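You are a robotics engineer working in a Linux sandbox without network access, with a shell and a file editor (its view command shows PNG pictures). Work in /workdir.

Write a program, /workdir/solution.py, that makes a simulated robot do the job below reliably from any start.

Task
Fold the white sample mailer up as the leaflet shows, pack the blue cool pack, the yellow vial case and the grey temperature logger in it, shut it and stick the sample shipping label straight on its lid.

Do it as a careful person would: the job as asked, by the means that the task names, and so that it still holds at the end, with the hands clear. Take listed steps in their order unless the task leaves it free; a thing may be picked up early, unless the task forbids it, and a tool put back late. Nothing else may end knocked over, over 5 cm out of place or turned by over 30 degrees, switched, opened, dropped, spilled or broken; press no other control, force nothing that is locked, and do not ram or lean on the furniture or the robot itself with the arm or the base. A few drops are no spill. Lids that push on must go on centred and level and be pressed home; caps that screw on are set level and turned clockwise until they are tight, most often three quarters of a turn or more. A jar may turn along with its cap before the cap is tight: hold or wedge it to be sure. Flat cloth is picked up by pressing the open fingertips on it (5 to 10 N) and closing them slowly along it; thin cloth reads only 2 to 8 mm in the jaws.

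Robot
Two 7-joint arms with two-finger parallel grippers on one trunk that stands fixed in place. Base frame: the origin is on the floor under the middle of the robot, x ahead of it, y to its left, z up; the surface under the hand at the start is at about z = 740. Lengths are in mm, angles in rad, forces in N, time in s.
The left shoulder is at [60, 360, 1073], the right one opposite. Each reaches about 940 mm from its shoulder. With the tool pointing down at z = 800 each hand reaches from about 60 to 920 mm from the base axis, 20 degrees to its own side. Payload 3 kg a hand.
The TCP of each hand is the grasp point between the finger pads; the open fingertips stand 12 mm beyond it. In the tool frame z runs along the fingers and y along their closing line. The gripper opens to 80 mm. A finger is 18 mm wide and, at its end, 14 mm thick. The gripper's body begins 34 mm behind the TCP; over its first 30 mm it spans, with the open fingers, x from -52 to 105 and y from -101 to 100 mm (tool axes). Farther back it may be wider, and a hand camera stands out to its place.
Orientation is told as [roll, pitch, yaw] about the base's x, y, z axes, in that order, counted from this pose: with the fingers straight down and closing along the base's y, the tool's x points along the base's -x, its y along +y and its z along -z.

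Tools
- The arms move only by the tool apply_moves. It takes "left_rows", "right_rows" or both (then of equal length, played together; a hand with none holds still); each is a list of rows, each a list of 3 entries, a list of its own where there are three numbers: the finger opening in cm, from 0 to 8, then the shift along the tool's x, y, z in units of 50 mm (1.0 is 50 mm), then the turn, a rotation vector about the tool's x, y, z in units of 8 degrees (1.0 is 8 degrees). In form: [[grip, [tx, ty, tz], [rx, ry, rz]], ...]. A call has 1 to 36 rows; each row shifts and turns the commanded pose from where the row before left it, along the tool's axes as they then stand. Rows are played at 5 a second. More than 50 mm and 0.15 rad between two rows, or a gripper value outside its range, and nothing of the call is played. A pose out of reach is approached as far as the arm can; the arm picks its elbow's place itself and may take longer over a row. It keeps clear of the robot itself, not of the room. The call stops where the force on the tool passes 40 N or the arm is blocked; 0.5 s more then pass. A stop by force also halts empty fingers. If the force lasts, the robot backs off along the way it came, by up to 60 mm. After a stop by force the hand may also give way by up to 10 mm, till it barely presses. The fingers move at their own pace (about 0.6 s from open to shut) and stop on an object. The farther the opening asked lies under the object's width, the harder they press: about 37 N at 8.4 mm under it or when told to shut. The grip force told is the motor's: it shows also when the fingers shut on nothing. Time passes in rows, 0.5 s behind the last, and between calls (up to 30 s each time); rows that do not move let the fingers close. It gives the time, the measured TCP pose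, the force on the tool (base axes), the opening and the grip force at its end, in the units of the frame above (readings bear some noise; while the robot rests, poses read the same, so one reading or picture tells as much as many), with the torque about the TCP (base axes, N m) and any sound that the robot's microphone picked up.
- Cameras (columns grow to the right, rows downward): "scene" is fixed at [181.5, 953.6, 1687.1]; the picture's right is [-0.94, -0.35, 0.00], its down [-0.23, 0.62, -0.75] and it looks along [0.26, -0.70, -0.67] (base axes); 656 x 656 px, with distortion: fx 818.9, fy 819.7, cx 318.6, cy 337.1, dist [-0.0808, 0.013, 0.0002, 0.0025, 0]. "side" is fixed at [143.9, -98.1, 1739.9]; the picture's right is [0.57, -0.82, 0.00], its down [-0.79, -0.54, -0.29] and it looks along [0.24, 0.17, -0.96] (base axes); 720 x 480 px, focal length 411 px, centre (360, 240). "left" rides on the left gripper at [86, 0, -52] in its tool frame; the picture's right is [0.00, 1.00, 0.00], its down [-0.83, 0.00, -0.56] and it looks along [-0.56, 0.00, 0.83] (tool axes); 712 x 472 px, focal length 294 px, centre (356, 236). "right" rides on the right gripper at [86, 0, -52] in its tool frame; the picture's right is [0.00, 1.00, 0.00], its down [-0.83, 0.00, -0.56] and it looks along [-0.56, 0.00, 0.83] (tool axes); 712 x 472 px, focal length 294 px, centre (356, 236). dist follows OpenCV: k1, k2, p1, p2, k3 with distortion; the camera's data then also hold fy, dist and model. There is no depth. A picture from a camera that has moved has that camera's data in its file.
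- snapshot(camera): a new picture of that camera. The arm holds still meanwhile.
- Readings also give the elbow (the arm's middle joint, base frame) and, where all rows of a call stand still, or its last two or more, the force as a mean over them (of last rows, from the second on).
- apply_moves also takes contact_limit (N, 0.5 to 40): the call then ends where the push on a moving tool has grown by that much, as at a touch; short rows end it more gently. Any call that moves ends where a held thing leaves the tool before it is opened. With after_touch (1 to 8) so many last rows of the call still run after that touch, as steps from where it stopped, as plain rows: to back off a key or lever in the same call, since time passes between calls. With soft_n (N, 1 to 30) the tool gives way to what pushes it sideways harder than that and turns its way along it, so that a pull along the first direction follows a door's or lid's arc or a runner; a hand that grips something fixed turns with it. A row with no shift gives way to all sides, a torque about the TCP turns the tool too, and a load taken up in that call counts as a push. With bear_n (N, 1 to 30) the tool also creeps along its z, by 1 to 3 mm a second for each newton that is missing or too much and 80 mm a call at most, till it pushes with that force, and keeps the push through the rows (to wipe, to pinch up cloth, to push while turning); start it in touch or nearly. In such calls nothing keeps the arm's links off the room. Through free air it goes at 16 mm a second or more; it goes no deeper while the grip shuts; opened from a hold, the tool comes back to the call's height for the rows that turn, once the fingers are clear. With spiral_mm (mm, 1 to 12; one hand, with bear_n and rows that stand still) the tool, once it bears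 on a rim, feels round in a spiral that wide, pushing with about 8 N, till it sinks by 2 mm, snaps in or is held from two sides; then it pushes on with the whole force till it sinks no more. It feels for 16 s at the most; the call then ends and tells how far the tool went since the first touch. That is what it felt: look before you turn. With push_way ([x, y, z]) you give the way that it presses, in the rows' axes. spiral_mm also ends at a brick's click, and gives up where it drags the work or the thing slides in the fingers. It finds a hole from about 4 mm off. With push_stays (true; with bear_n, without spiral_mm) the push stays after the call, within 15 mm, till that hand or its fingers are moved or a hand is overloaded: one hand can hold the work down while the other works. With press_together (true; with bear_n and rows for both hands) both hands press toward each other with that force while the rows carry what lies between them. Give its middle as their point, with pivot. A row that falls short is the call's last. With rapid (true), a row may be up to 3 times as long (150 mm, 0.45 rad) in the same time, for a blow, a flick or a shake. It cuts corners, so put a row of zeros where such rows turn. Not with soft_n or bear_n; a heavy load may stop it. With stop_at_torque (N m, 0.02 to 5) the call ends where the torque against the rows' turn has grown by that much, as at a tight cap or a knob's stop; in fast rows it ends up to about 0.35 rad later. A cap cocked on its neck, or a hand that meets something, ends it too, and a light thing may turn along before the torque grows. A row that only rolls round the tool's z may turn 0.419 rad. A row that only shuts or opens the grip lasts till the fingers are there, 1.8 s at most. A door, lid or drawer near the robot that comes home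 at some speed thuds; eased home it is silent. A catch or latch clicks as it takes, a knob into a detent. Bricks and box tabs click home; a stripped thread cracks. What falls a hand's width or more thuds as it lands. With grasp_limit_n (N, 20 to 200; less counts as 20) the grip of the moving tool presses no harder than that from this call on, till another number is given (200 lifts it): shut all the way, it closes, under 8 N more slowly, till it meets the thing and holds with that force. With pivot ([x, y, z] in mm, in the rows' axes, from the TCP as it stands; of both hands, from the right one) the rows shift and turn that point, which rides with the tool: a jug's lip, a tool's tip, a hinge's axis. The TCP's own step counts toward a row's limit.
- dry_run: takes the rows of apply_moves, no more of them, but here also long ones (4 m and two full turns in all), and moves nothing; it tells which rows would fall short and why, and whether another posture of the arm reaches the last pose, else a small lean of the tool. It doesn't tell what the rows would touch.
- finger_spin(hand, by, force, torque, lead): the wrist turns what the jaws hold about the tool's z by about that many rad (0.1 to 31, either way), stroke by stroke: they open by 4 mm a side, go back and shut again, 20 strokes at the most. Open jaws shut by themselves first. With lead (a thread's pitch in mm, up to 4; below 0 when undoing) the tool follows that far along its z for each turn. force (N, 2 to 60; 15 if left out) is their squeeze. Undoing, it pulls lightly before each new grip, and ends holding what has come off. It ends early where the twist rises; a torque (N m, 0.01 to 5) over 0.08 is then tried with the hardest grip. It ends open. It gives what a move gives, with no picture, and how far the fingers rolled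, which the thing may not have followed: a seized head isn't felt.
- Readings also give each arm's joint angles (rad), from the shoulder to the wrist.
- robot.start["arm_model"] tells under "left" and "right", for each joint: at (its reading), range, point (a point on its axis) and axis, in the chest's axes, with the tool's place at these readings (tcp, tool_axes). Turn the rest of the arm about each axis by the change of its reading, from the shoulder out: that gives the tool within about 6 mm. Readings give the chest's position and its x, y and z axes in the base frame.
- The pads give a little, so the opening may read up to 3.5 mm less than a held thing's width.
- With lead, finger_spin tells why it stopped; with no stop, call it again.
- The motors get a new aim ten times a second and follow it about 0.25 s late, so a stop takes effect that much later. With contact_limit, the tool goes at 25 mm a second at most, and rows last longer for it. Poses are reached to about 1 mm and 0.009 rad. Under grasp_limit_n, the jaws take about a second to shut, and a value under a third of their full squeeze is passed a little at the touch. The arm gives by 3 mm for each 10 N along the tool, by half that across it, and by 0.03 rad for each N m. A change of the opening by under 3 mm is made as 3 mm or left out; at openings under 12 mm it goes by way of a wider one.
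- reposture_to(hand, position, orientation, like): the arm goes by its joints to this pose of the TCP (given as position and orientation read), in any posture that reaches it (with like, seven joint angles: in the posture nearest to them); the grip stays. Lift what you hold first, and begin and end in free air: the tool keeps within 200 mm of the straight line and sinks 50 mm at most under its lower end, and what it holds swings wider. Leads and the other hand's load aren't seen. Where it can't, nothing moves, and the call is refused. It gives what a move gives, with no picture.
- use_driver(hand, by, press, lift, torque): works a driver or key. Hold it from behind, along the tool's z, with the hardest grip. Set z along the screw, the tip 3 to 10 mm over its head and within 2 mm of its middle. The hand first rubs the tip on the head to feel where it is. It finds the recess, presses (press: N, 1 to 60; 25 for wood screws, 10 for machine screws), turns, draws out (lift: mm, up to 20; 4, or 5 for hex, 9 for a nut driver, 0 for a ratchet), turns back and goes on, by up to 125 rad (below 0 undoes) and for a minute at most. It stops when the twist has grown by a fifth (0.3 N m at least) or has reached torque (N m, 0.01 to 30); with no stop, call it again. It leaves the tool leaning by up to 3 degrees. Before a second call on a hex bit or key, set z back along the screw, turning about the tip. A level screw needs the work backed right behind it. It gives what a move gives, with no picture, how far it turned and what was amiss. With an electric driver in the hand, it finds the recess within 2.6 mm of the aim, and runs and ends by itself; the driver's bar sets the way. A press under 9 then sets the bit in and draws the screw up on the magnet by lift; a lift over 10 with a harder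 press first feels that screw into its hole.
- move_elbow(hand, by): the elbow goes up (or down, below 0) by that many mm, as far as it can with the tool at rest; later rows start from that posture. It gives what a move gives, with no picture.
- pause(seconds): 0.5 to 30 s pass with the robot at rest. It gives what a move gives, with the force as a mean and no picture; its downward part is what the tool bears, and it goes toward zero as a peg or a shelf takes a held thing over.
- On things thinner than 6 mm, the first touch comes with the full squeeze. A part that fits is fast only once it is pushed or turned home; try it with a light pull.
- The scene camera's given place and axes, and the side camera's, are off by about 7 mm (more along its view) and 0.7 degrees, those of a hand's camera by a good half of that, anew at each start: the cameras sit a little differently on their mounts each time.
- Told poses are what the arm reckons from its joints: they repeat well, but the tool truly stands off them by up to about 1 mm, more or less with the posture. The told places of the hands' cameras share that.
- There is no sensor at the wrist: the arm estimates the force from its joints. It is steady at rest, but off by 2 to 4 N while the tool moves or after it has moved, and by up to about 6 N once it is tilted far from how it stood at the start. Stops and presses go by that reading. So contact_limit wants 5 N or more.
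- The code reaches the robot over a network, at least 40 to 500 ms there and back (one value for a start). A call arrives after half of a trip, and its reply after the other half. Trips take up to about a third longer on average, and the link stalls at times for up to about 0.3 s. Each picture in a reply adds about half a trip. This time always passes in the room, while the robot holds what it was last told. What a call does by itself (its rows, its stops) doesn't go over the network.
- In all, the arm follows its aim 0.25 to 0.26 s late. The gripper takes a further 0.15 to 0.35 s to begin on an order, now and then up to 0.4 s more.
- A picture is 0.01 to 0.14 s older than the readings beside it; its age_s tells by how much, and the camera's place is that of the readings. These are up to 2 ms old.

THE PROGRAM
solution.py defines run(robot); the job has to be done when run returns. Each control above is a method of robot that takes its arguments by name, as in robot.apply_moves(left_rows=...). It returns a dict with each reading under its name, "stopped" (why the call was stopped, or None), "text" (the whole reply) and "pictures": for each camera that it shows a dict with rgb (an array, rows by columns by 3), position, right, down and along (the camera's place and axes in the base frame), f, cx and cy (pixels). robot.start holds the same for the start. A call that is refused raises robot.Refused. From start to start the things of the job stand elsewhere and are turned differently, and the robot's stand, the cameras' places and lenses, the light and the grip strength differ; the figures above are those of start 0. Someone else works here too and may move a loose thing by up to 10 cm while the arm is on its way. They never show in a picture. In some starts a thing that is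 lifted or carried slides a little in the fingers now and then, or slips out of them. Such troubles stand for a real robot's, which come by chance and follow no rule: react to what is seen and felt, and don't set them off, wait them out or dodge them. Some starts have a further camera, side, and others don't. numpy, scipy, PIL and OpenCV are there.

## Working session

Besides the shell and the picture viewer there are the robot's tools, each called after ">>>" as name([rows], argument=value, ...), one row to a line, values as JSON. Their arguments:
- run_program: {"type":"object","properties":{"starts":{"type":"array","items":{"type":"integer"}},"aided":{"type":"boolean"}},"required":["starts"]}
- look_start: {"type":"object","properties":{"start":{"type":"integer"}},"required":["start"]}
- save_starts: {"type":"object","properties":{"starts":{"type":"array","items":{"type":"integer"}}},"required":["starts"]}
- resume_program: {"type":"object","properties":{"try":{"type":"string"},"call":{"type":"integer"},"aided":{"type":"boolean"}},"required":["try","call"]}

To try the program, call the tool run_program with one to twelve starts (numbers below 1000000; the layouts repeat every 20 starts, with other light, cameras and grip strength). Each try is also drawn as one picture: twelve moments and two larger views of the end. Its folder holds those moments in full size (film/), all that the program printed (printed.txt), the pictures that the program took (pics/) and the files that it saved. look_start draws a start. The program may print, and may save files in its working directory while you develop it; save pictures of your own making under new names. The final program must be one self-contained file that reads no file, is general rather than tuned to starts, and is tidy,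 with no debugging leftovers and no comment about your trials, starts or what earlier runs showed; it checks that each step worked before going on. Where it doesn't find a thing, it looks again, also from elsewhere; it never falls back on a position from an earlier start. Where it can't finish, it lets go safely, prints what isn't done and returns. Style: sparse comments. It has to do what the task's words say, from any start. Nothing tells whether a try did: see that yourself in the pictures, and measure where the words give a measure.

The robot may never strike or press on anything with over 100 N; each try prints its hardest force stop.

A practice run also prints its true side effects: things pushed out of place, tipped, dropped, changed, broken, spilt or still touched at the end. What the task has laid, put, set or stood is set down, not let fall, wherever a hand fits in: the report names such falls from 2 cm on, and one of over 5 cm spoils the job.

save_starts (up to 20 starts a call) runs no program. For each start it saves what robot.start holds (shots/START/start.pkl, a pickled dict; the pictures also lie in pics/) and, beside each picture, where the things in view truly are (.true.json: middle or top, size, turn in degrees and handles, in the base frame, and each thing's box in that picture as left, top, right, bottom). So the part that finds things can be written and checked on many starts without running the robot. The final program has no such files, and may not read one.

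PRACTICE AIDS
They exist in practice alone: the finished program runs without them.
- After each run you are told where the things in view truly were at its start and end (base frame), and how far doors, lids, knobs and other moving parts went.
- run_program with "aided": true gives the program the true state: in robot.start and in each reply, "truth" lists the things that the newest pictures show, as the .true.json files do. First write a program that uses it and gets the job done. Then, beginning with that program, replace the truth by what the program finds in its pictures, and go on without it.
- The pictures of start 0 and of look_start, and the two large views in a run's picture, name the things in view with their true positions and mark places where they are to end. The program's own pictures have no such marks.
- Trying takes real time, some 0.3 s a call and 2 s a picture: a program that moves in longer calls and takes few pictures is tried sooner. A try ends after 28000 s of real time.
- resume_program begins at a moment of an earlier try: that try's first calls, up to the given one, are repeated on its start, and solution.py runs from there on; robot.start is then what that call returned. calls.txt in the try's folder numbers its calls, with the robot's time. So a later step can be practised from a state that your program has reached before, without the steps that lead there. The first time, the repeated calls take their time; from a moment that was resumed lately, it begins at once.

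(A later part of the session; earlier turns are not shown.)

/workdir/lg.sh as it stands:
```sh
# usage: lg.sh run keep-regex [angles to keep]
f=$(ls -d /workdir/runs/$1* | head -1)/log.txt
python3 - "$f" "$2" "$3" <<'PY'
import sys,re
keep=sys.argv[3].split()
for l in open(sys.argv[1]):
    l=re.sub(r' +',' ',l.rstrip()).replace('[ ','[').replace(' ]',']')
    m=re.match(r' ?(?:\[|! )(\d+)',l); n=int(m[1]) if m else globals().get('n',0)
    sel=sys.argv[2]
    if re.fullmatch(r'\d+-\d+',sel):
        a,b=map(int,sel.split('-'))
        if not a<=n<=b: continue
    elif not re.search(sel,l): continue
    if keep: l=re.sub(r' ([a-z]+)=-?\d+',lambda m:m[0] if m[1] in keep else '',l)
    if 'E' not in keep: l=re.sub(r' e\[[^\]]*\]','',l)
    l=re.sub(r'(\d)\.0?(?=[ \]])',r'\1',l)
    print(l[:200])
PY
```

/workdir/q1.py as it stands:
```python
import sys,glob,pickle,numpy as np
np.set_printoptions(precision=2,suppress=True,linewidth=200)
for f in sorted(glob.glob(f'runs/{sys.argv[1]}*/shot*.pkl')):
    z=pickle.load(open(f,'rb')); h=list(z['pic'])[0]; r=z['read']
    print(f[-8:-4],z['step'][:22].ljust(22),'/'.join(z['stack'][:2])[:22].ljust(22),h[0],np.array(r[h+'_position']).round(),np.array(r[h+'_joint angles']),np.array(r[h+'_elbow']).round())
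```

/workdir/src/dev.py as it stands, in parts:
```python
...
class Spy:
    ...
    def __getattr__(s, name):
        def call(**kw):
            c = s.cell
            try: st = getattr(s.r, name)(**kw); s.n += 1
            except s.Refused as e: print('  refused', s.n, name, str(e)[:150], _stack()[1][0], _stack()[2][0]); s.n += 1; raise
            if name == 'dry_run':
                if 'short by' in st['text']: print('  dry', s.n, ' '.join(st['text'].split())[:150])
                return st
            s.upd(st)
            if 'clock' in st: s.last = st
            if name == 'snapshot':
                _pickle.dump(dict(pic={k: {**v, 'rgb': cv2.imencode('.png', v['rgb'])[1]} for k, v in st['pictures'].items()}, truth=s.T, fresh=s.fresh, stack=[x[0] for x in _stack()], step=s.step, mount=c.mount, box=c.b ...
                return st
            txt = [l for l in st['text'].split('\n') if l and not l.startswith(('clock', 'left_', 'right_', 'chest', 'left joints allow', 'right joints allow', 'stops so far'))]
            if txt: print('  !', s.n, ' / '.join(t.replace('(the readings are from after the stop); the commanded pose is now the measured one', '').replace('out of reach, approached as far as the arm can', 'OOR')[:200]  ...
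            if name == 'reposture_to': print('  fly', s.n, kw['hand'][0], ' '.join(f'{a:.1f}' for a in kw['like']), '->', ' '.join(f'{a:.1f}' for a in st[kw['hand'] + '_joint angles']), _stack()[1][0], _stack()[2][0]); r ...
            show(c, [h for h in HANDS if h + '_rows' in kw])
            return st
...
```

```bash
cd /workdir; ./lg.sh 081_start72 "205-310" "lfe lbe low row" | sed 's/reposture_to it found no way there; nothing moved//; s/; the commanded pose is now the measured one//' | cut -c1-170
```

```text
[206 __init__:958] Jr6:0.03 r[57.8 -67.1 47.8] F[0 1 0] g40 | box [-1.8 -0.5 1] y0.5 t0 lfe=86
[207 __init__:959] Jr6:0.03 r[57.9 -66.5 46.9] F[0 -1 0] g3 | box [-1.8 0.5 2] y0.5 t0 lfe=86
[208 carry:1052] Jr6:0.04 r[57.9 -66.6 48.8] F[1 -1 -1] g3 | box [-1.8 0.5 3] y0.5 t1 lfe=86
[209 carry:1055] r[58.8 -66.2 49.2] F[0 -1 1] g3 | box [0 0.5 3] y0 t1 lfe=86
[210 release:971] r[58.7 -66.6 47.2] F[0 1 2] g3 | box [-1 0.5 2] y0 t0 lfe=86
[211 release:972] r[58.7 -66.6 47.3] F[-1 1 2] g30 | box [-1 0.5 1] y0 t0 lfe=86
[212 release:973] r[58.2 -76.9 147.2] F[0 -1 1] g30 | box [-1 0.5 1] y0 t0 lfe=86
[213 both_sides:755] l[-138.6 -20.4 211.7] F[0 -2 -2] g80 r[139.1 -21.4 212.5] F[0 -1 1] g80 | box [-1 0.5 1] y0 t0 lbe=87 lfe=86
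 = 0.78 [479.7 183.8 -89.9] err [-2.2 0.3] -0.1
[216 fold_ears:1072] r[280.1 -19.8 223.1] F[-1 -1 0] g80 | box [-2.2 0.3 1] y-0.1 t0 lbe=87 lfe=86
[217 fly:302] l[-140.4 -21.4 280.3] F[0 -2 -3] g80 | box [-2.2 0.3 1] y-0.1 t0 lbe=87 lfe=86
 fly 218 l -1 0.7 0.8 2.5 -2.3 -0 0.3 -> -1.8 1.5 1.9 2.8 -1.2 1.1 -0.6 __init__ fold_ears
[220 fly:307] Jl4:0.06 l[-59.1 -76.9 136.7] F[0 -2 -2] g40 | box [-2.2 0.3 1] y-0.1 t0 lbe=87 lfe=86
[222 __init__:958] l[-57.6 -67.9 47.1] F[0 -2 -3] g40 | box [-2.2 0.3 1] y-0.1 t0 lbe=87 lfe=86
[223 __init__:959] l[-57.6 -68 47.5] F[1 -3 -2] g3 | box [-2.2 -0.7 2] y-0.1 t0 lbe=87 lfe=86
[224 steady:967] l[-57.9 -55.9 48.5] F[2 -6 13] g3 | box [-2.2 0.3 2] y-0.1 t0 lbe=87 lfe=86
[225 fold_ears:1076] l[-57.9 -55.9 48.4] F[3 -7 14] g3 r[136.1 116.7 27.3] F[1 -1 1] g56 | box [-2.2 0.3 2] y-0.1 t0 lbe=87 lfe=86
[226 fold_ears:1077] l[-58 -55.8 48.3] F[2 -6 12] g3 r[111.7 28.9 34.6] F[2 -1 -1] g80 | box [-2.2 0.3 2] y-0.1 t0 lbe=87 lfe=86
[227 fold_ears:1078] l[-58.1 -55.8 48.3] F[2 -6 14] g3 | box [-2.2 0.3 2] y-0.1 t0 lbe=87 lfe=86
[228 fold_ears:1079] l[-58.1 -55.8 48.3] F[3 -6 12] g3 r[158.2 -0.8 95.2] F[0 -1 1] g80 | box [-2.2 0.3 2] y-0.1 t0 lbe=87 lfe=86
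[229 fold_ears:1081] l[-58.1 -55.8 48.2] F[2 -6 13] g3 r[126 -123.9 40.6] F[1 -1 1] g80 | box [-2.2 0.3 2] y-0.1 t0 lbe=87 lfe=86
[230 fold_ears:1082] l[-58.4 -55.7 48.2] F[3 -5 13] g3 r[69.9 -71.8 41.2] F[0 0 2] g80 | box [-3.2 1.3 2] y0.9 t0 lbe=87 lfe=86
[231 fold_ears:1083] l[-58.5 -55.6 48.3] F[2 -6 12] g3 | box [-3.2 1.3 2] y-0.1 t0 lbe=87 lfe=86
[232 fold_ears:1084] l[-58.5 -55.5 48.3] F[1 -6 12] g3 r[119.3 -75.2 151.1] F[1 0 2] g80 | box [-3.2 1.3 2] y-0.1 t0 lbe=87 lfe=86
[233 fold_ears:1085] l[-58.5 -55.5 48.3] F[1 -5 11] g3 r[277.8 -20.1 223.5] F[1 -1 1] g80 | box [-3.2 1.3 2] y-0.1 t0 lbe=87 lfe=86
[234 release:971] l[-58.3 -67.6 47.1] F[1 -2 -2] g3 | box [-2.2 -0.7 2] y-0.1 t0 lbe=87 lfe=86
[235 release:972] l[-58.2 -67.5 47.1] F[1 -1 -2] g30 | box [-2.2 -0.7 1] y-0.1 t0 lbe=87 lfe=86
 ! 236 stopped in row 3 (left hand): the arm was blocked (arm near the robot's body)
[236 release:973] l[-56.7 -68.1 84] F[2 -4 -2] g30 | box [-2.2 -0.7 1] y-0.1 t0 lbe=87 lfe=86
[237 restore:243] r[281.9 -19.2 221.8] F[0 -2 2] g80 | box [-2.2 -0.7 1] y-0.1 t0 lbe=87 lfe=86
folding the right ears: stopped in row 3 (left hand): the arm was blocked (arm near the robot's body)
[238 back_out:261] r[281.9 -19.2 221.8] F[0 -2 2] g80 | box [-2.2 -0.7 1] y-0.1 t0 lbe=87 lfe=86
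[239 retreat:801] r[281.9 -19.2 221.8] F[0 -2 2] g80 | box [-2.2 -0.7 1] y-0.1 t0 lbe=87 lfe=86
 ! 240 stopped in row 4 (left hand): the arm was blocked (arm near the robot's body)
[240 back_out:261] Jl4:0.10 l[-56.5 -70.5 101.9] F[0 -2 -1] g30 | box [-2.2 -0.7 1] y-0.1 t0 lbe=87 lfe=86
[241 retreat:799] Jl4:0.10 l[-56.5 -70.5 101.9] F[0 -2 -1] g46 | box [-2.2 -0.7 1] y-0.1 t0 lbe=87 lfe=86
 ! 242 stopped in row 2 (left hand): the arm was blocked (arm near the robot's body)
[242 retreat:800] Jl4:0.10 l[-58.1 -71.2 103.8] F[0 -3 -2] g46 | box [-2.2 -0.7 1] y-0.1 t0 lbe=87 lfe=86
 ! 243 stopped in row 1 (left hand): the arm was blocked (arm near the robot's body)
[243 retreat:801] Jl4:0.10 l[-58 -71.1 103.9] F[0 -3 -2] g46 | box [-2.2 -0.7 1] y-0.1 t0 lbe=87 lfe=86
[244 both_sides:755] r[139.2 -21.4 211] F[1 1 0] g80 | box [-2.2 -0.7 1] y-0.1 t0 lbe=87 lfe=86
 ! 245 stopped in row 1 (left hand): the arm was blocked (arm near the robot's body)
[245 fly:302] Jl4:0.10 l[-57.9 -71.1 103.9] F[-1 -3 -2] g46 | box [-2.2 -0.7 1] y-0.1 t0 lbe=87 lfe=86
 fly 246 l -0.5 -0.3 0.5 2.7 0.8 0.7 -1.8 -> -0.5 -0.5 0.5 2.7 0.7 0.9 -1.7 both_sides look
[248 fly:307] l[-138.1 -21.7 211.9] F[1 -3 -1] g80 | box [-2.2 -0.7 1] y-0.1 t0 lbe=87 lfe=86
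 = 0.79 [478.9 184.5 -90] err [-1.5 0.1] -0.0
STEP 6 creasing the right wall call 250
[251 crease_side:1092] r[380 -19.3 272.5] F[-1 0 0] g80 | box [-1.5 0.1 1] y-0 t0 lbe=87 lfe=86
[252 fly:302] l[-138.7 -20.9 280.4] F[-2 -3 -2] g80 | box [-1.5 0.1 1] y-0 t0 lbe=87 lfe=86
 fly 253 l -1 0.7 0.8 2.5 -2.3 -0 0.3 -> -1.9 1.5 1.9 2.9 -1.2 1.1 -0.6 __init__ crease_side
[255 fly:307] Jl4:0.06 l[-57.4 -76.3 136.9] F[1 -3 -2] g40 | box [-1.5 0.1 1] y-0 t0 lbe=87 lfe=86
[257 __init__:958] l[-58.2 -67 46.4] F[0 -1 -2] g40 | box [-1.5 0.1 1] y-0 t0 lbe=87 lfe=86
[258 __init__:959] l[-58.2 -67.2 46.8] F[0 -2 -2] g3 | box [-1.5 -0.9 2] y-0 t0 lbe=87 lfe=86
[259 crease_side:1098] l[9.9 -56.4 157.2] F[0 -1 0] g3 | box [5.5 0.1 84] y-0 t54 lbe=87 lfe=86
[260 crease_side:1099] | box [6.5 0.1 84] y-0 t54 lbe=87 lfe=86
[261 crease_side:1100] l[-57.6 -56.9 49.4] F[3 -3 4] g3 | box [2.5 -0.9 6] y-0 t3 lbe=87 lfe=86 low=3
[262 release:971] l[-58.8 -67 48.1] F[0 -3 4] g3 | box [0.5 -0.9 5] y-1 t2 lbe=87 lfe=86 low=2
[263 release:972] l[-58.9 -67 48.1] F[-1 -3 0] g30 | box [0.5 -0.9 1] y-1 t0 lbe=87 lfe=86
[264 release:973] Jl6:0.12 l[-57.5 -77.4 147] F[1 -3 -2] g30 | box [0.5 -0.9 1] y-1 t0 lbe=87 lfe=86
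[265 both_sides:755] r[139.2 -20.9 211.5] F[1 -1 0] g80 | box [0.5 -0.9 1] y-1 t0 lbe=87 lfe=86
 ! 266 left hand OOR: row 4 (row 4: joint 5, 6 at its end (1 is at the shoulder); short by 28 mm and 0 rad)
[266 fly:302] Jl5:0.00 l[-56.5 -76.2 251.6] F[0 -3 -2] g30 | box [0.5 -0.9 1] y-1 t0 lfe=86 row=23
 fly 267 l -0.5 -0.3 0.6 2.7 0.8 0.7 -1.8 -> -0.5 -0.5 0.5 2.7 0.7 0.9 -1.7 both_sides look
[269 fly:307] l[-138.8 -21.9 211.9] F[0 -2 -1] g80 | box [0.5 -0.9 1] y-1 t0 lbe=87 lfe=86 row=23
 = 0.79 [477.5 182.3 -90.6] err [-1.7 0.4] -0.4
STEP 7 locking the right wall call 271
[272 roll_side:1129] r[279.4 -19.5 222.3] F[-1 -2 0] g80 | box [-1.7 0.4 1] y-0.4 t0 lbe=87 lfe=86
[273 hold_ears:1106] l[-115 -0.8 90.6] F[1 -4 -3] g80 | box [-1.7 0.4 1] y-0.4 t0 lbe=87 lfe=86
[274 hold_ears:1108] l[-92 -1.6 69.7] F[2 -5 5] g80 | box [-1.7 0.4 2] y0.6 t0 lbe=87 lfe=86
[275 hold_ears:1109] l[-92.5 -1 64.5] F[2 -4 11] g44 | box [-1.7 0.4 1] y-0.4 t0 lbe=90 lfe=80
[276 bear:312] l[-92.5 -1 64.4] F[2 -2 14] g44 | box [-1.7 0.4 1] y-0.4 t0 lbe=90 lfe=80
[277 roll_side:1133] l[-92.4 -1.2 64.5] F[1 -4 12] g44 r[290.4 -7.7 123.1] F[-1 -1 0] g80 | box [-1.7 0.4 1] y-0.4 t0 lbe=90 lfe=80
[278 roll_side:1135] l[-92.4 -0.7 64.3] F[1 -4 14] g44 r[271.7 -7.6 31.9] F[0 1 1] g80 | box [-1.7 0.4 1] y-0.4 t0 lbe=90 lfe=80
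[279 roll_side:1136] l[-92.4 -0.7 64.3] F[1 -3 14] g43 r[149.3 -8 120.4] F[0 -1 1] g80 | box [-1.7 0.4 2] y-0.4 t0 lbe=91 lfe=80 row=84
[280 roll_side:1137] l[-92.3 -0.8 64.3] F[1 -4 14] g43 r[105 -8.1 46] F[-2 -2 4] g80 | box [-1.7 0.4 1] y-0.4 t0 lbe=91 lfe=80 row=90
[281 roll_side:1139] l[-92.3 -0.8 64.3] F[1 -4 14] g43 r[81.6 -7.9 45.4] F[-2 -1 4] g32 | box [-1.7 0.4 1] y-0.4 t0 lbe=91 lfe=80 row=90
[282 roll_side:1142] l[-92.3 -0.8 64.3] F[2 -4 14] g43 r[80 -7.8 29.6] F[0 0 2] g36 | box [-1.7 0.4 1] y-0.4 t0 lbe=91 lfe=80 row=89
[283 roll_side:1142] l[-91.3 -0.8 64.2] F[3 -4 14] g43 r[83.1 -8.3 31.8] F[-5 0 0] g25 | box [0.3 0.5 3] y-0.4 t1 lbe=90 lfe=80 row=89
[284 roll_side:1142] l[-91 -0.9 64.1] F[5 -4 15] g44 r[91.5 -8.1 33.4] F[-3 1 0] g9 | box [1.3 0.5 2] y-0.4 t0 lbe=86 lfe=75 row=90
[285 roll_side:1142] l[-90.8 -0.9 64.2] F[5 -4 14] g44 r[91.8 -8.1 32.7] F[1 -4 14] g9 | box [1.3 0.5 1] y-0.4 t0 lbe=86 lfe=75 row=90
 ! 286 heard: click, click
[286 roll_side:1142] l[-90.9 -1 64.2] F[4 -3 14] g44 r[91.3 -7.9 31.2] F[5 -7 25] g9 | box [1.3 0.5 1] y-0.4 t0 lbe=86 lfe=75 row=90
[287 roll_side:1142] l[-91.7 -0.9 64.1] F[4 -3 15] g44 r[91.6 -7.3 31.4] F[0 -1 1] g18 | box [1.3 0.5 2] y-0.4 t1 lbe=85 lfe=74 row=90
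[288 roll_side:1142] l[-91.4 -1 64.2] F[5 -3 14] g44 r[90.3 -7.4 26.5] F[1 -7 23] g18 | box [1.3 0.5 1] y-0.4 t0 lbe=84 lfe=74 row=90
[289 roll_side:1146] l[-91.7 -0.9 64.1] F[4 -4 15] g44 r[92.6 -8 33.6] F[0 -1 -1] g30 | box [1.3 0.5 2] y-0.4 t0 lbe=84 lfe=74 row=90
[290 roll_side:1147] l[-91.6 -0.9 64.1] F[0 -4 14] g44 r[280.7 -20.6 222.4] F[1 -2 0] g80 | box [1.3 0.5 2] y-0.4 t0 lbe=84 lfe=74
[291 ease:324] l[-92.5 -1 83.6] F[1 -4 -2] g44 | box [1.3 0.5 1] y-0.4 t0 lbe=82 lfe=74
[292 roll_side:1152] l[-191.2 -0.5 161.3] F[0 -3 -2] g44 | box [1.3 0.5 1] y-0.4 t0 lbe=82 lfe=74
[293 both_sides:755] l[-139.6 -21.4 211.8] F[0 -2 -2] g80 r[139.8 -21.1 210.4] F[0 0 0] g80 | box [1.3 0.5 1] y-0.4 t0 lfe=74 row=90
 = 0.77 [477.3 179.8 -90.8] err [-1.3 0.7] -0.2 lfe:87/74
STEP 8 creasing the left wall call 295
[296 crease_side:1092] l[-380.2 -20.5 272.2] F[1 -3 -3] g80 | box [-1.3 0.7 1] y-0.2 t0 row=90
[297 fly:302] r[137.4 -21.5 279.1] F[-1 -2 0] g80 | box [-1.3 0.7 1] y-0.2 t0 row=90
 fly 298 r 1 0.6 0 2.1 1.3 0.3 -1.8 -> 1.4 0.1 -0.5 2.2 0.6 0.5 -1.1 __init__ crease_side
[300 fly:307] r[57.3 -66.9 137.8] F[1 -1 3] g40 | box [-1.3 0.7 1] y-0.2 t0 row=90
[302 __init__:958] r[57.9 -56.7 48.3] F[-2 -1 1] g40 | box [-1.3 0.7 1] y-0.2 t0 lfe=74 row=90
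[303 __init__:959] r[57.9 -56.8 48.4] F[-1 -1 1] g3 | box [-1.2 -0.3 2] y-0.2 t0 lfe=74 row=90
[304 crease_side:1098] r[-10.4 -56.9 159] F[0 -2 3] g3 | box [-23.3 1.4 84] y-1.2 t41 lfe=75 row=90
[305 crease_side:1099] | box [-22.3 1.4 82] y-0.2 t41 lfe=77 row=90
[306 crease_side:1100] r[56.1 -55.5 54.8] F[-2 -2 16] g3 | box [-15.2 0.5 26] y0.8 t15 lfe=77 row=90
[307 release:971] r[56.4 -55.6 54.8] F[-3 -1 15] g3 | box [-15.2 0.5 26] y0.8 t15 lfe=77 row=90
[308 release:972] r[56.8 -55.6 55] F[-1 -1 1] g30 | box [-8.3 1.6 1] y-2.2 t0 lfe=77 row=90
[309 release:973] r[58.6 -66.5 148.2] F[2 -1 -1] g30 | box [-8.3 1.6 1] y-2.2 t0 row=90
[310 both_sides:755] l[-139.1 -21.2 211.5] F[0 -2 -4] g80 r[138.5 -21.5 212.3] F[1 -1 0] g80 | box [-8.3 1.6 1] y-2.2 t0 lbe=83 lfe=77 row=90
 = 0.76 [479.3 187 -92.7] err [-1 -0.3] -0.3 lfe:87/77
```

```bash
cd /workdir; ./lg.sh 081_start65 "52-96" "fw" | sed 's/; the commanded pose is now the measured one//' | cut -c1-170; python3 q1.py 081_start65 | head -20 | cut -c1-200
```

```text
[52 slide_blank:916] l[-155.8 65.2 15.3] F[-2 0 4] g0 r[154.2 -64.9 15.4] F[3 -1 6] g0 | box [-1.5 0.2 2] y-0.3 t0
[53 slide_blank:918] l[-262.5 79.9 15.5] F[1 -2 0] g0 r[31.8 -83.5 15.4] F[3 5 4] g0 | box [-115.6 -3.4 2] y-5.3 t0
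[54 slide_blank:920] l[-160 69.9 15.6] F[0 -1 -1] g0 r[159.9 -71.1 15.6] F[-2 1 1] g0 | box [0 -1.7 2] y1 t0
[55 slide_blank:922] l[-160.1 70.9 166.1] F[-1 -1 -3] g0 r[161.4 -71.6 164.4] F[-1 1 -1] g0 | box [0 -1.7 2] y1 t0
[56 both_sides:755] l[-139 -21.3 211.9] F[0 -1 -1] g80 r[140.1 -22.7 211.6] F[0 1 0] g80 | box [0 -32 2] y1 t0
 = 0.88 [394 -0.7 -89] err [-0.7 -0.9] 0.0
[59 fold_front:992] l[-169.9 30 183.2] F[1 -2 -2] g0 Jr4:0.08 r[201.8 -61.4 181.5] F[-1 1 0] g0 | box [-0.7 -0.9 2] y0 t0
 ! 61 stopped in row 6 (right hand): the arm was blocked (arm near the robot's body)
[61 fold_front:994] Jr4:0.01 r[171.4 -105.2 111.8] F[0 1 0] g0 | box [-0.7 -0.9 2] y0 t0
folding the front wall: stopped in row 6 (right hand): the arm was blocked (arm near the robot's body)
[62 back_out:261] l[-168.6 29.1 182.7] F[-1 -1 0] g0 | box [-0.7 -0.9 2] y0 t0
[63 retreat:801] l[-169 28.9 200.7] F[-1 -2 -2] g0 | box [-0.7 -0.9 2] y0 t0
[64 back_out:261] Jr4:0.04 r[163.2 -117.6 90.9] F[0 2 1] g0 | box [-0.7 -0.9 2] y0 t0
[65 back_out:261] Jr4:0.01 r[169.9 -107.8 105.7] F[0 0 -1] g0 | box [-0.7 -0.9 2] y0 t0
[66 back_out:261] Jr4:0.01 r[175.9 -98.2 121.3] F[0 0 0] g0 | box [-0.7 -0.9 2] y0 t0
[67 back_out:261] Jr4:0.03 r[181.5 -88.8 136.1] F[0 1 -1] g0 | box [-0.7 -0.9 2] y0 t0
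[68 retreat:801] Jr4:0.05 r[182.1 -88.2 200.5] F[0 2 -1] g0 | box [-0.7 -0.9 2] y0 t0
[69 both_sides:755] l[-137.1 -22.4 211.3] F[-1 -1 -2] g80 r[139.5 -20.5 212.5] F[1 1 -1] g80 | box [-1.2 -32 2] y0 t0
 = 0.88 [393.6 -1.2 -89] err [-1.2 -0.6] 0.0
[72 fold_front:992] l[-168.2 29.5 182.2] F[0 -1 0] g0 r[200.4 -59.3 183.3] F[-1 1 0] g0 | box [-1.2 -0.6 2] y0 t0
[74 fold_front:994] r[45 -132.5 40] F[1 2 0] g0 | box [-1.2 -0.6 2] y0 t0
[75 fold_front:996] r[44.3 -113.5 -20.2] F[1 1 -1] g0 | box [-1.2 -0.6 2] y0 t0
[76 hold_down:937] l[-0.1 -17.9 24.4] F[0 -1 -2] g0 | box [-1.2 -0.6 2] y0 t0
[77 hold_down:938] l[0.5 -18.4 18] F[0 -2 0] g0 | box [-1.2 -0.6 1] y0 t0
[78 press:321] l[0.5 -18.4 17.7] F[-5 -7 14] g0 | box [-1.2 -0.6 1] y0 t0
[79 press:321] l[0.6 -18.4 17.7] F[-5 -8 18] g0 | box [-1.2 -0.6 1] y0 t0
[80 fold_front:998] l[1.5 -15.4 17.7] F[-2 -2 14] g0 r[44.3 -109.2 11.7] F[-1 2 0] g0 | box [-0.2 2.4 1] y1 t0 fw=25
[81 ease:324] l[0.4 -18.3 35] F[-1 -4 -4] g0 | box [-1.2 2.4 2] y1 t0 fw=25
[82 hold_down:937] l[-0.2 14.7 23.5] F[0 -2 -2] g0 | box [-1.2 2.4 2] y1 t0 fw=25
[83 hold_down:938] l[0.1 14.7 17.5] F[-2 -2 2] g0 | box [-1.2 2.4 1] y1 t0 fw=25
[84 press:321] l[0.1 14.7 17.3] F[-5 -6 17] g0 | box [-1.2 2.4 1] y1 t0 fw=25
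[85 fold_front:1003] l[1.3 16.6 17.5] F[0 0 15] g0 r[44.2 -41.4 34.2] F[1 -5 2] g0 | box [0.9 4.4 1] y2 t0 fw=131
[86 fold_front:1004] l[1.3 16.7 17.5] F[0 0 15] g0 | box [0.9 4.4 1] y2 t0 fw=131
[87 fold_front:1005] l[1.3 16.7 17.5] F[-1 0 16] g0 Jr4:0.07 r[154.9 -96.8 97.3] F[-1 2 -1] g0 | box [0.9 4.4 1] y2 t0 fw=77
[88 ease:324] l[-0.4 13.8 34.5] F[-1 -1 -4] g0 | box [-0.2 3.4 2] y2 t0 fw=77
[89 both_sides:755] l[-138.7 -21.6 211.7] F[3 -1 1] g80 | box [-0.7 -28 2] y2 t0 fw=77
 ! 90 right hand OOR: row 2 (row 2: the arm would meet the robot's body; short by 19 mm and 0 rad)
[90 fly:302] Jr4:0.01 r[154.4 -128.8 152.1] F[0 2 -2] g0 | box [-0.7 -28 2] y2 t0 fw=77
 fly 91 r -0.3 -0.4 0.9 2.8 1 0.6 -1.5 -> -0.2 -0.6 0.7 2.7 0.9 0.8 -1.4 both_sides look
[93 fly:307] r[138.7 -21.6 211] F[-1 1 0] g80 | box [-0.7 -28 2] y2 t0
 = 0.83 [397.3 -1.5 -87.2] err [-0.5 -0.2] 0.2
STEP 2 creasing the back wall call 95
[96 lift_back:1012] l[-101.2 101.3 86.3] F[-1 -3 -3] g0 | box [-0.5 -0.2 2] y0.2 t0
0002 surveying the bench    overview/survey        l [ 520.  389. 1052.] [ 0.34 -0.26 -0.34  2.39 -0.27  1.01 -1.42] [  65.  387. 1398.]
0003 surveying the bench    overview/survey        r [ 520. -389. 1052.] [ 0.1  -0.24 -0.11  2.39 -0.2   1.   -1.48] [  66. -369. 1399.]
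0005 surveying the bench    survey/survey          l [529. -61. 972.] [ 0.74  0.35 -0.01  1.86  0.    0.94 -1.62] [ 197.  235. 1342.]
0007 surveying the bench    survey/survey          l [431. -61. 973.] [ 0.94  0.15 -0.1   2.14  0.02  0.84  0.06] [ 143.  259. 1373.]
0009 surveying the bench    survey/survey          l [ 431. -160.  973.] [ 1.17  0.38 -0.24  1.83  0.11  0.95  1.67] [ 153.  191. 1337.]
0012 surveying the bench    survey/survey          r [ 529. -159.  972.] [ 0.35  0.02  0.05  2.32 -0.    0.8  -1.96] [ 142. -325. 1387.]
0014 surveying the bench    survey/survey          r [ 430. -160.  972.] [ 0.31 -0.24  0.18  2.61  0.07  0.76 -0.34] [  59. -344. 1399.]
0016 surveying the bench    survey/survey          r [430. -61. 972.] [ 0.24 -0.08  0.44  2.43  0.05  0.79  1.43] [ 100. -314. 1394.]
0023 clearing the bench     take/set_aside         l [589. 154. 860.] [ 0.9   0.44 -0.52  2.15  0.37  0.64 -0.52] [ 216.  230. 1329.]
0036 clearing the bench     take/set_aside         l [375. 234. 859.] [ 0.83 -0.15 -0.5   2.91 -0.2   0.36 -1.1 ] [ 107.  368. 1396.]
0045 folding the front wall both_sides/look        l [390.  23. 951.] [ 1.14 -0.13 -0.34  2.68  0.26  0.25 -0.56] [ 101.  338. 1396.]
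0046 folding the front wall both_sides/look        r [ 418. -254.  952.] [ 0.65 -0.42 -0.48  2.88  0.26  0.51 -1.35] [  32. -428. 1391.]
0048 folding the front wall glance/slide_blank     l [463.  54. 866.] [ 0.97  0.25 -0.28  2.37 -0.28  0.55  1.05] [ 166.  246. 1360.]
0049 folding the front wall glance/slide_blank     r [ 356. -283.  866.] [ 0.1  -0.2   0.21  2.9  -0.14  0.62  0.31] [  76. -341. 1399.]
0057 folding the front wall both_sides/look        l [404. 139. 952.] [ 1.19 -0.39 -0.73  2.85 -0.05  0.33 -0.72] [  88.  438. 1389.]
0058 folding the front wall both_sides/look        r [ 402. -140.  952.] [ 0.63 -0.3  -0.06  2.83  0.55  0.38 -1.15] [  51. -373. 1399.]
0060 folding the front wall glance/fold_front      l [421. 170. 923.] [ 1.54 -0.32 -1.11  2.66 -0.46  0.68 -2.31] [ 132.  426. 1385.]
0070 folding the front wall both_sides/look        l [400. 136. 951.] [ 1.19 -0.39 -0.72  2.85 -0.05  0.32 -0.69] [  88.  437. 1389.]
0071 folding the front wall both_sides/look        r [ 407. -140.  952.] [ 1.24 -0.4  -0.81  2.84 -0.12  0.34 -0.69] [  94. -447. 1386.]
0073 folding the front wall glance/fold_front      l [420. 168. 922.] [ 1.54 -0.31 -1.11  2.67 -0.45  0.67 -2.31] [ 132.  423. 1385.]
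```

```bash
cd /workdir; cat t5.py fake.py | head -60; ./lg.sh 081_start65 "330-357" "xx" | cut -c1-170
```

```text
# offline planner check on all layouts
import sys,time,os
from lay import truth
src=open('solution.py').read().split('# ---- development only')[0]; exec(src)
np.set_printoptions(precision=0,suppress=True,linewidth=200)
edges=[300,450,350,450,400,300,400,250,400,400,300,350,250,350,300,400,400,300,400,350]
IN={'cool pack':'blue cool pack','vial case':'yellow vial case','logger':'grey temperature logger'}
tp=lambda t: dict(x=t['centre'][0],y=t['centre'][1],yaw=t['yaw'])
class R0: start={'left_position':[450,200,950],'right_position':[450,-200,950],'left_orientation':[0,0,0],'right_orientation':[0,0,0],'left_opening':80,'right_opening':80}
class C(Cell):
    def reaches(s,h,p): return True
    def attempt(s,*a,**k): pass
    def travel(s,*a,**k): pass
def take(cell,name,g):
    cell.frame(*spot(cell.places[name])); cell.note=f"{name[:4]} {g.hand[0]} c{g.cost:.0f} w{g.width:.0f} lean{np.degrees(np.arccos(-g.pose[1][2,2])):.0f} {vec(*spot(cell.places[name]))[:2]}"
def bring(cell,g,path,v): len(sys.argv)>2 and print('     ',cell.note,'->',(cell.origin+cell.axes@(path[1][0]-g.pose[0]))[:2],'lift',round(path[0][0][2]-g.pose[0][2]))
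for s in eval(sys.argv[1]):
    T=truth(s); c=C(R0); c.edge=edges[s]; c.box.update(tp(T['white sample mailer'])); c.feeder=tp(T['sample shipping label']); c.leaflet=dict(x=c.edge+(476 if s==16 else 444),y=0,yaw=-90)
    c.places={n:tp(T[t]) for n,t in IN.items()}; t0=time.time(); choose_places(c)
    print(s,vec(*c.start),vec(*c.home),len(route(c)),round(np.hypot(c.home[0]-60,c.home[1]-360)),round(np.hypot(c.home[0]-60,c.home[1]+360)),in_the_way(c))
    try:
        for _ in range(5):
            if in_the_way(c): clear_bench(c)
    except GiveUp as e: print('   GIVEUP',e)
    if in_the_way(c) or time.time()-t0>6: print('    left',in_the_way(c),f'{time.time()-t0:.0f}s')
import sys,time
import fitarm as FA
from lay import truth
exec(open('solution.py').read().split('# ---- development only')[0])
np.set_printoptions(precision=0,suppress=True,linewidth=200)
XA=np.load('arm.npy'); AM=FA.M
class Fake:
    def __init__(s):
        s.q={h:np.array(AM[h]['at']) for h in HANDS};s.p={h:FA.fk(h,s.q[h])[:2] for h in HANDS};s.g={h:80 for h in HANDS};s.start=s.state();s.said={}
    def state(s):
        d=dict(stopped=None,text='',clock=0,heard='click')
        for h in HANDS:
            d[h+'_position']=s.p[h][0];d[h+'_orientation']=Rotation.from_matrix(s.p[h][1]@DOWN.T).as_euler('xyz');d[h+'_opening']=max(3,s.g[h])
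        return d
    def frames(s,h):
        P,Q,J=FA.fk(h,s.q[h]);w=J[4][1]+FA.C;a5,a6,a7=J[4][0],J[5][0],J[6][0]
        return [(P,Q),(w,np.array([np.cross(a6,a7),a6,a7]).T),(w,np.array([np.cross(a6,a5),a6,a5]).T)]
    def apply_moves(s,**kw):
        rows={h:kw[h+'_rows'] for h in HANDS if h+'_rows' in kw};G=999;Jm=(9,0,0);W=999;E=0;n=len(next(iter(rows.values())))
        for k in range(n):
            for h,r in rows.items():
                g,t,w=r[k];p,R=s.p[h];s.p[h]=p+R@np.array(t)*50,R@Rotation.from_rotvec(np.array(w)*np.radians(8)).as_matrix();s.g[h]=g*10
                assert np.linalg.norm(t)<=1.001 and np.linalg.norm(w)*np.radians(8)<=0.1501,('row too long',t,w)
                if k%3 and k<n-1: continue
                q=s.q[h].copy();q[2]+=0.3*(AM[h]['at'][2]-q[2]);q=s.q[h]=FA.ik(h,*s.p[h],q);rg=np.array(AM[h]['range']);m=np.minimum(q-rg[:,0],rg[:,1]-q)
                Jm=min(Jm,(round(m.min(),2),h,int(m.argmin())+1));F=s.frames(h);W=min(W,F[1][0][0],F[0][0][0]-210*F[0][1][0,2]);E=max(E,np.linalg.norm(F[0][0]-s.p[h][0]))
            if not(k%3 and k<n-1): G=min(G,FA.gap(XA,FA.pack([(s.frames('left'),s.frames('right'))]))[0])
        f=sys._getframe(1)
        while f.f_code.co_name in('go','attempt','bear','ease','travel','bring','hold_down'): f=f.f_back
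        if G<LIM or Jm[0]<0.05 or W<150 or E>2: print(f'  {f.f_code.co_name}:{f.f_lineno}',f'gap {G:.0f}'*int(G<LIM),f'{Jm[1][0]} j{Jm[2]} {Jm[0]}'*int(Jm[0]<0.05),f'wrist x {W:.0f}'*int(W<150),f'err {E:.0f}'*int(E>2),end=';')
        return s.state()
    def pause(s,**k): return s.state()
    def dry_run(s,**kw):
        (k,rows),=kw.items();h=k[:-5];p,R=s.p[h];q=s.q[h].copy();rg=np.array(AM[h]['range']);assert len(rows)<=36
        for g,t,w in rows:
[330 pack:1316] l[-60.3 -71.4 211] F[0 1 -2] g80 | box [-1 -0.3 1] y0.1 t0
[331 both_sides:755] l[-139.4 -22.1 211.2] F[0 -1 -1] g80 r[139.2 -21.3 210.7] F[0 1 -1] g80 | box [-1 -0.3 1] y0.1 t0
 = 0.80 [551.9 93.5 -90.1] err [-1.5 0.1] 0.1 cool pack
 # after cool pack: [-44.5 2 11] y89 t0 vial case: [-288.7 133.5 9] y-127 t0 logger: [524.8 -136.9 8] y135 t0 label: [476.6 -46.9 75] y23 t0
STEP 11 packing the vial case call 333
[334 gets_at:1232] r[330.2 -40.3 271.8] F[-1 0 -1] g80 | box [-1.5 0.1 1] y0 t0
[336 take:1203] l[14.8 0.2 238.6] F[1 1 -1] g69 | box [-70.7 307.2 1] y128.3 t0
[338 take:1206] l[14.3 0.3 119] F[0 0 0] g80 | box [-70.7 307.2 1] y128.3 t0
[340 take:1212] l[14.1 0.4 53.8] F[1 1 -1] g69 | box [-70.3 308.1 1] y128 t0
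[341 take:1213] l[13.5 -0.1 19.1] F[1 1 0] g69 | box [-70.3 308.1 1] y128 t0
[342 take:1214] l[13.4 -0.2 19.2] F[1 0 0] g45 | box [-70.3 308.1 1] y128 t0
[343 pack:1298] l[14.2 0.1 105] F[1 2 -3] g45 | box [-70.3 308.1 1] y128 t0
 ! 344 stopped in row 17 (left hand): the held thing left the tool; the commanded pose is now the measured one
[344 pack:1308] l[-108.2 -33.8 104.5] F[0 0 -1] g25 | box [-1.5 0.1 1] y0.1 t0
packing the vial case: the item slipped out of the fingers
[345 retreat:801] l[-108.2 -33.8 200] F[0 -1 -2] g0 | box [-1.5 0.1 1] y0.1 t0
[346 back_out:261] r[330.1 -39.4 272.8] F[-1 0 0] g80 | box [-1.5 0.1 1] y0.1 t0
[347 retreat:801] r[330.1 -39.4 272.8] F[-1 0 1] g80 | box [-1.5 0.1 1] y0.1 t0
[348 both_sides:755] l[-138.9 -21.9 211.8] F[2 0 0] g80 r[139.1 -21.6 211.4] F[1 1 0] g80 | box [-1.5 0.1 1] y0.1 t0
 = 0.80 [552.3 93.8 -90.1] err [-1.2 -0.3] 0.1 cool pack
[351 overview:714] l[-388.4 -0.6 312.1] F[1 0 0] g80 r[387.4 0.1 312.5] F[-1 0 1] g80 | box [-95 32 1] y0 t0
GIVEUP packing the vial case there is no way to move the vial case
[354 back_out:261] l[-388.5 -0.5 312] F[1 0 0] g80 | box [-95 32 1] y0 t0
[355 retreat:801] l[-388.5 -0.5 312] F[1 0 0] g80 | box [-95 32 1] y0 t0
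[356 back_out:261] r[387.3 0.1 312.5] F[-1 0 0] g80 | box [-95 32 1] y0 t0
[357 retreat:801] r[387.3 0.1 312.5] F[-1 0 0] g80 | box [-95 32 1] y0 t0
```

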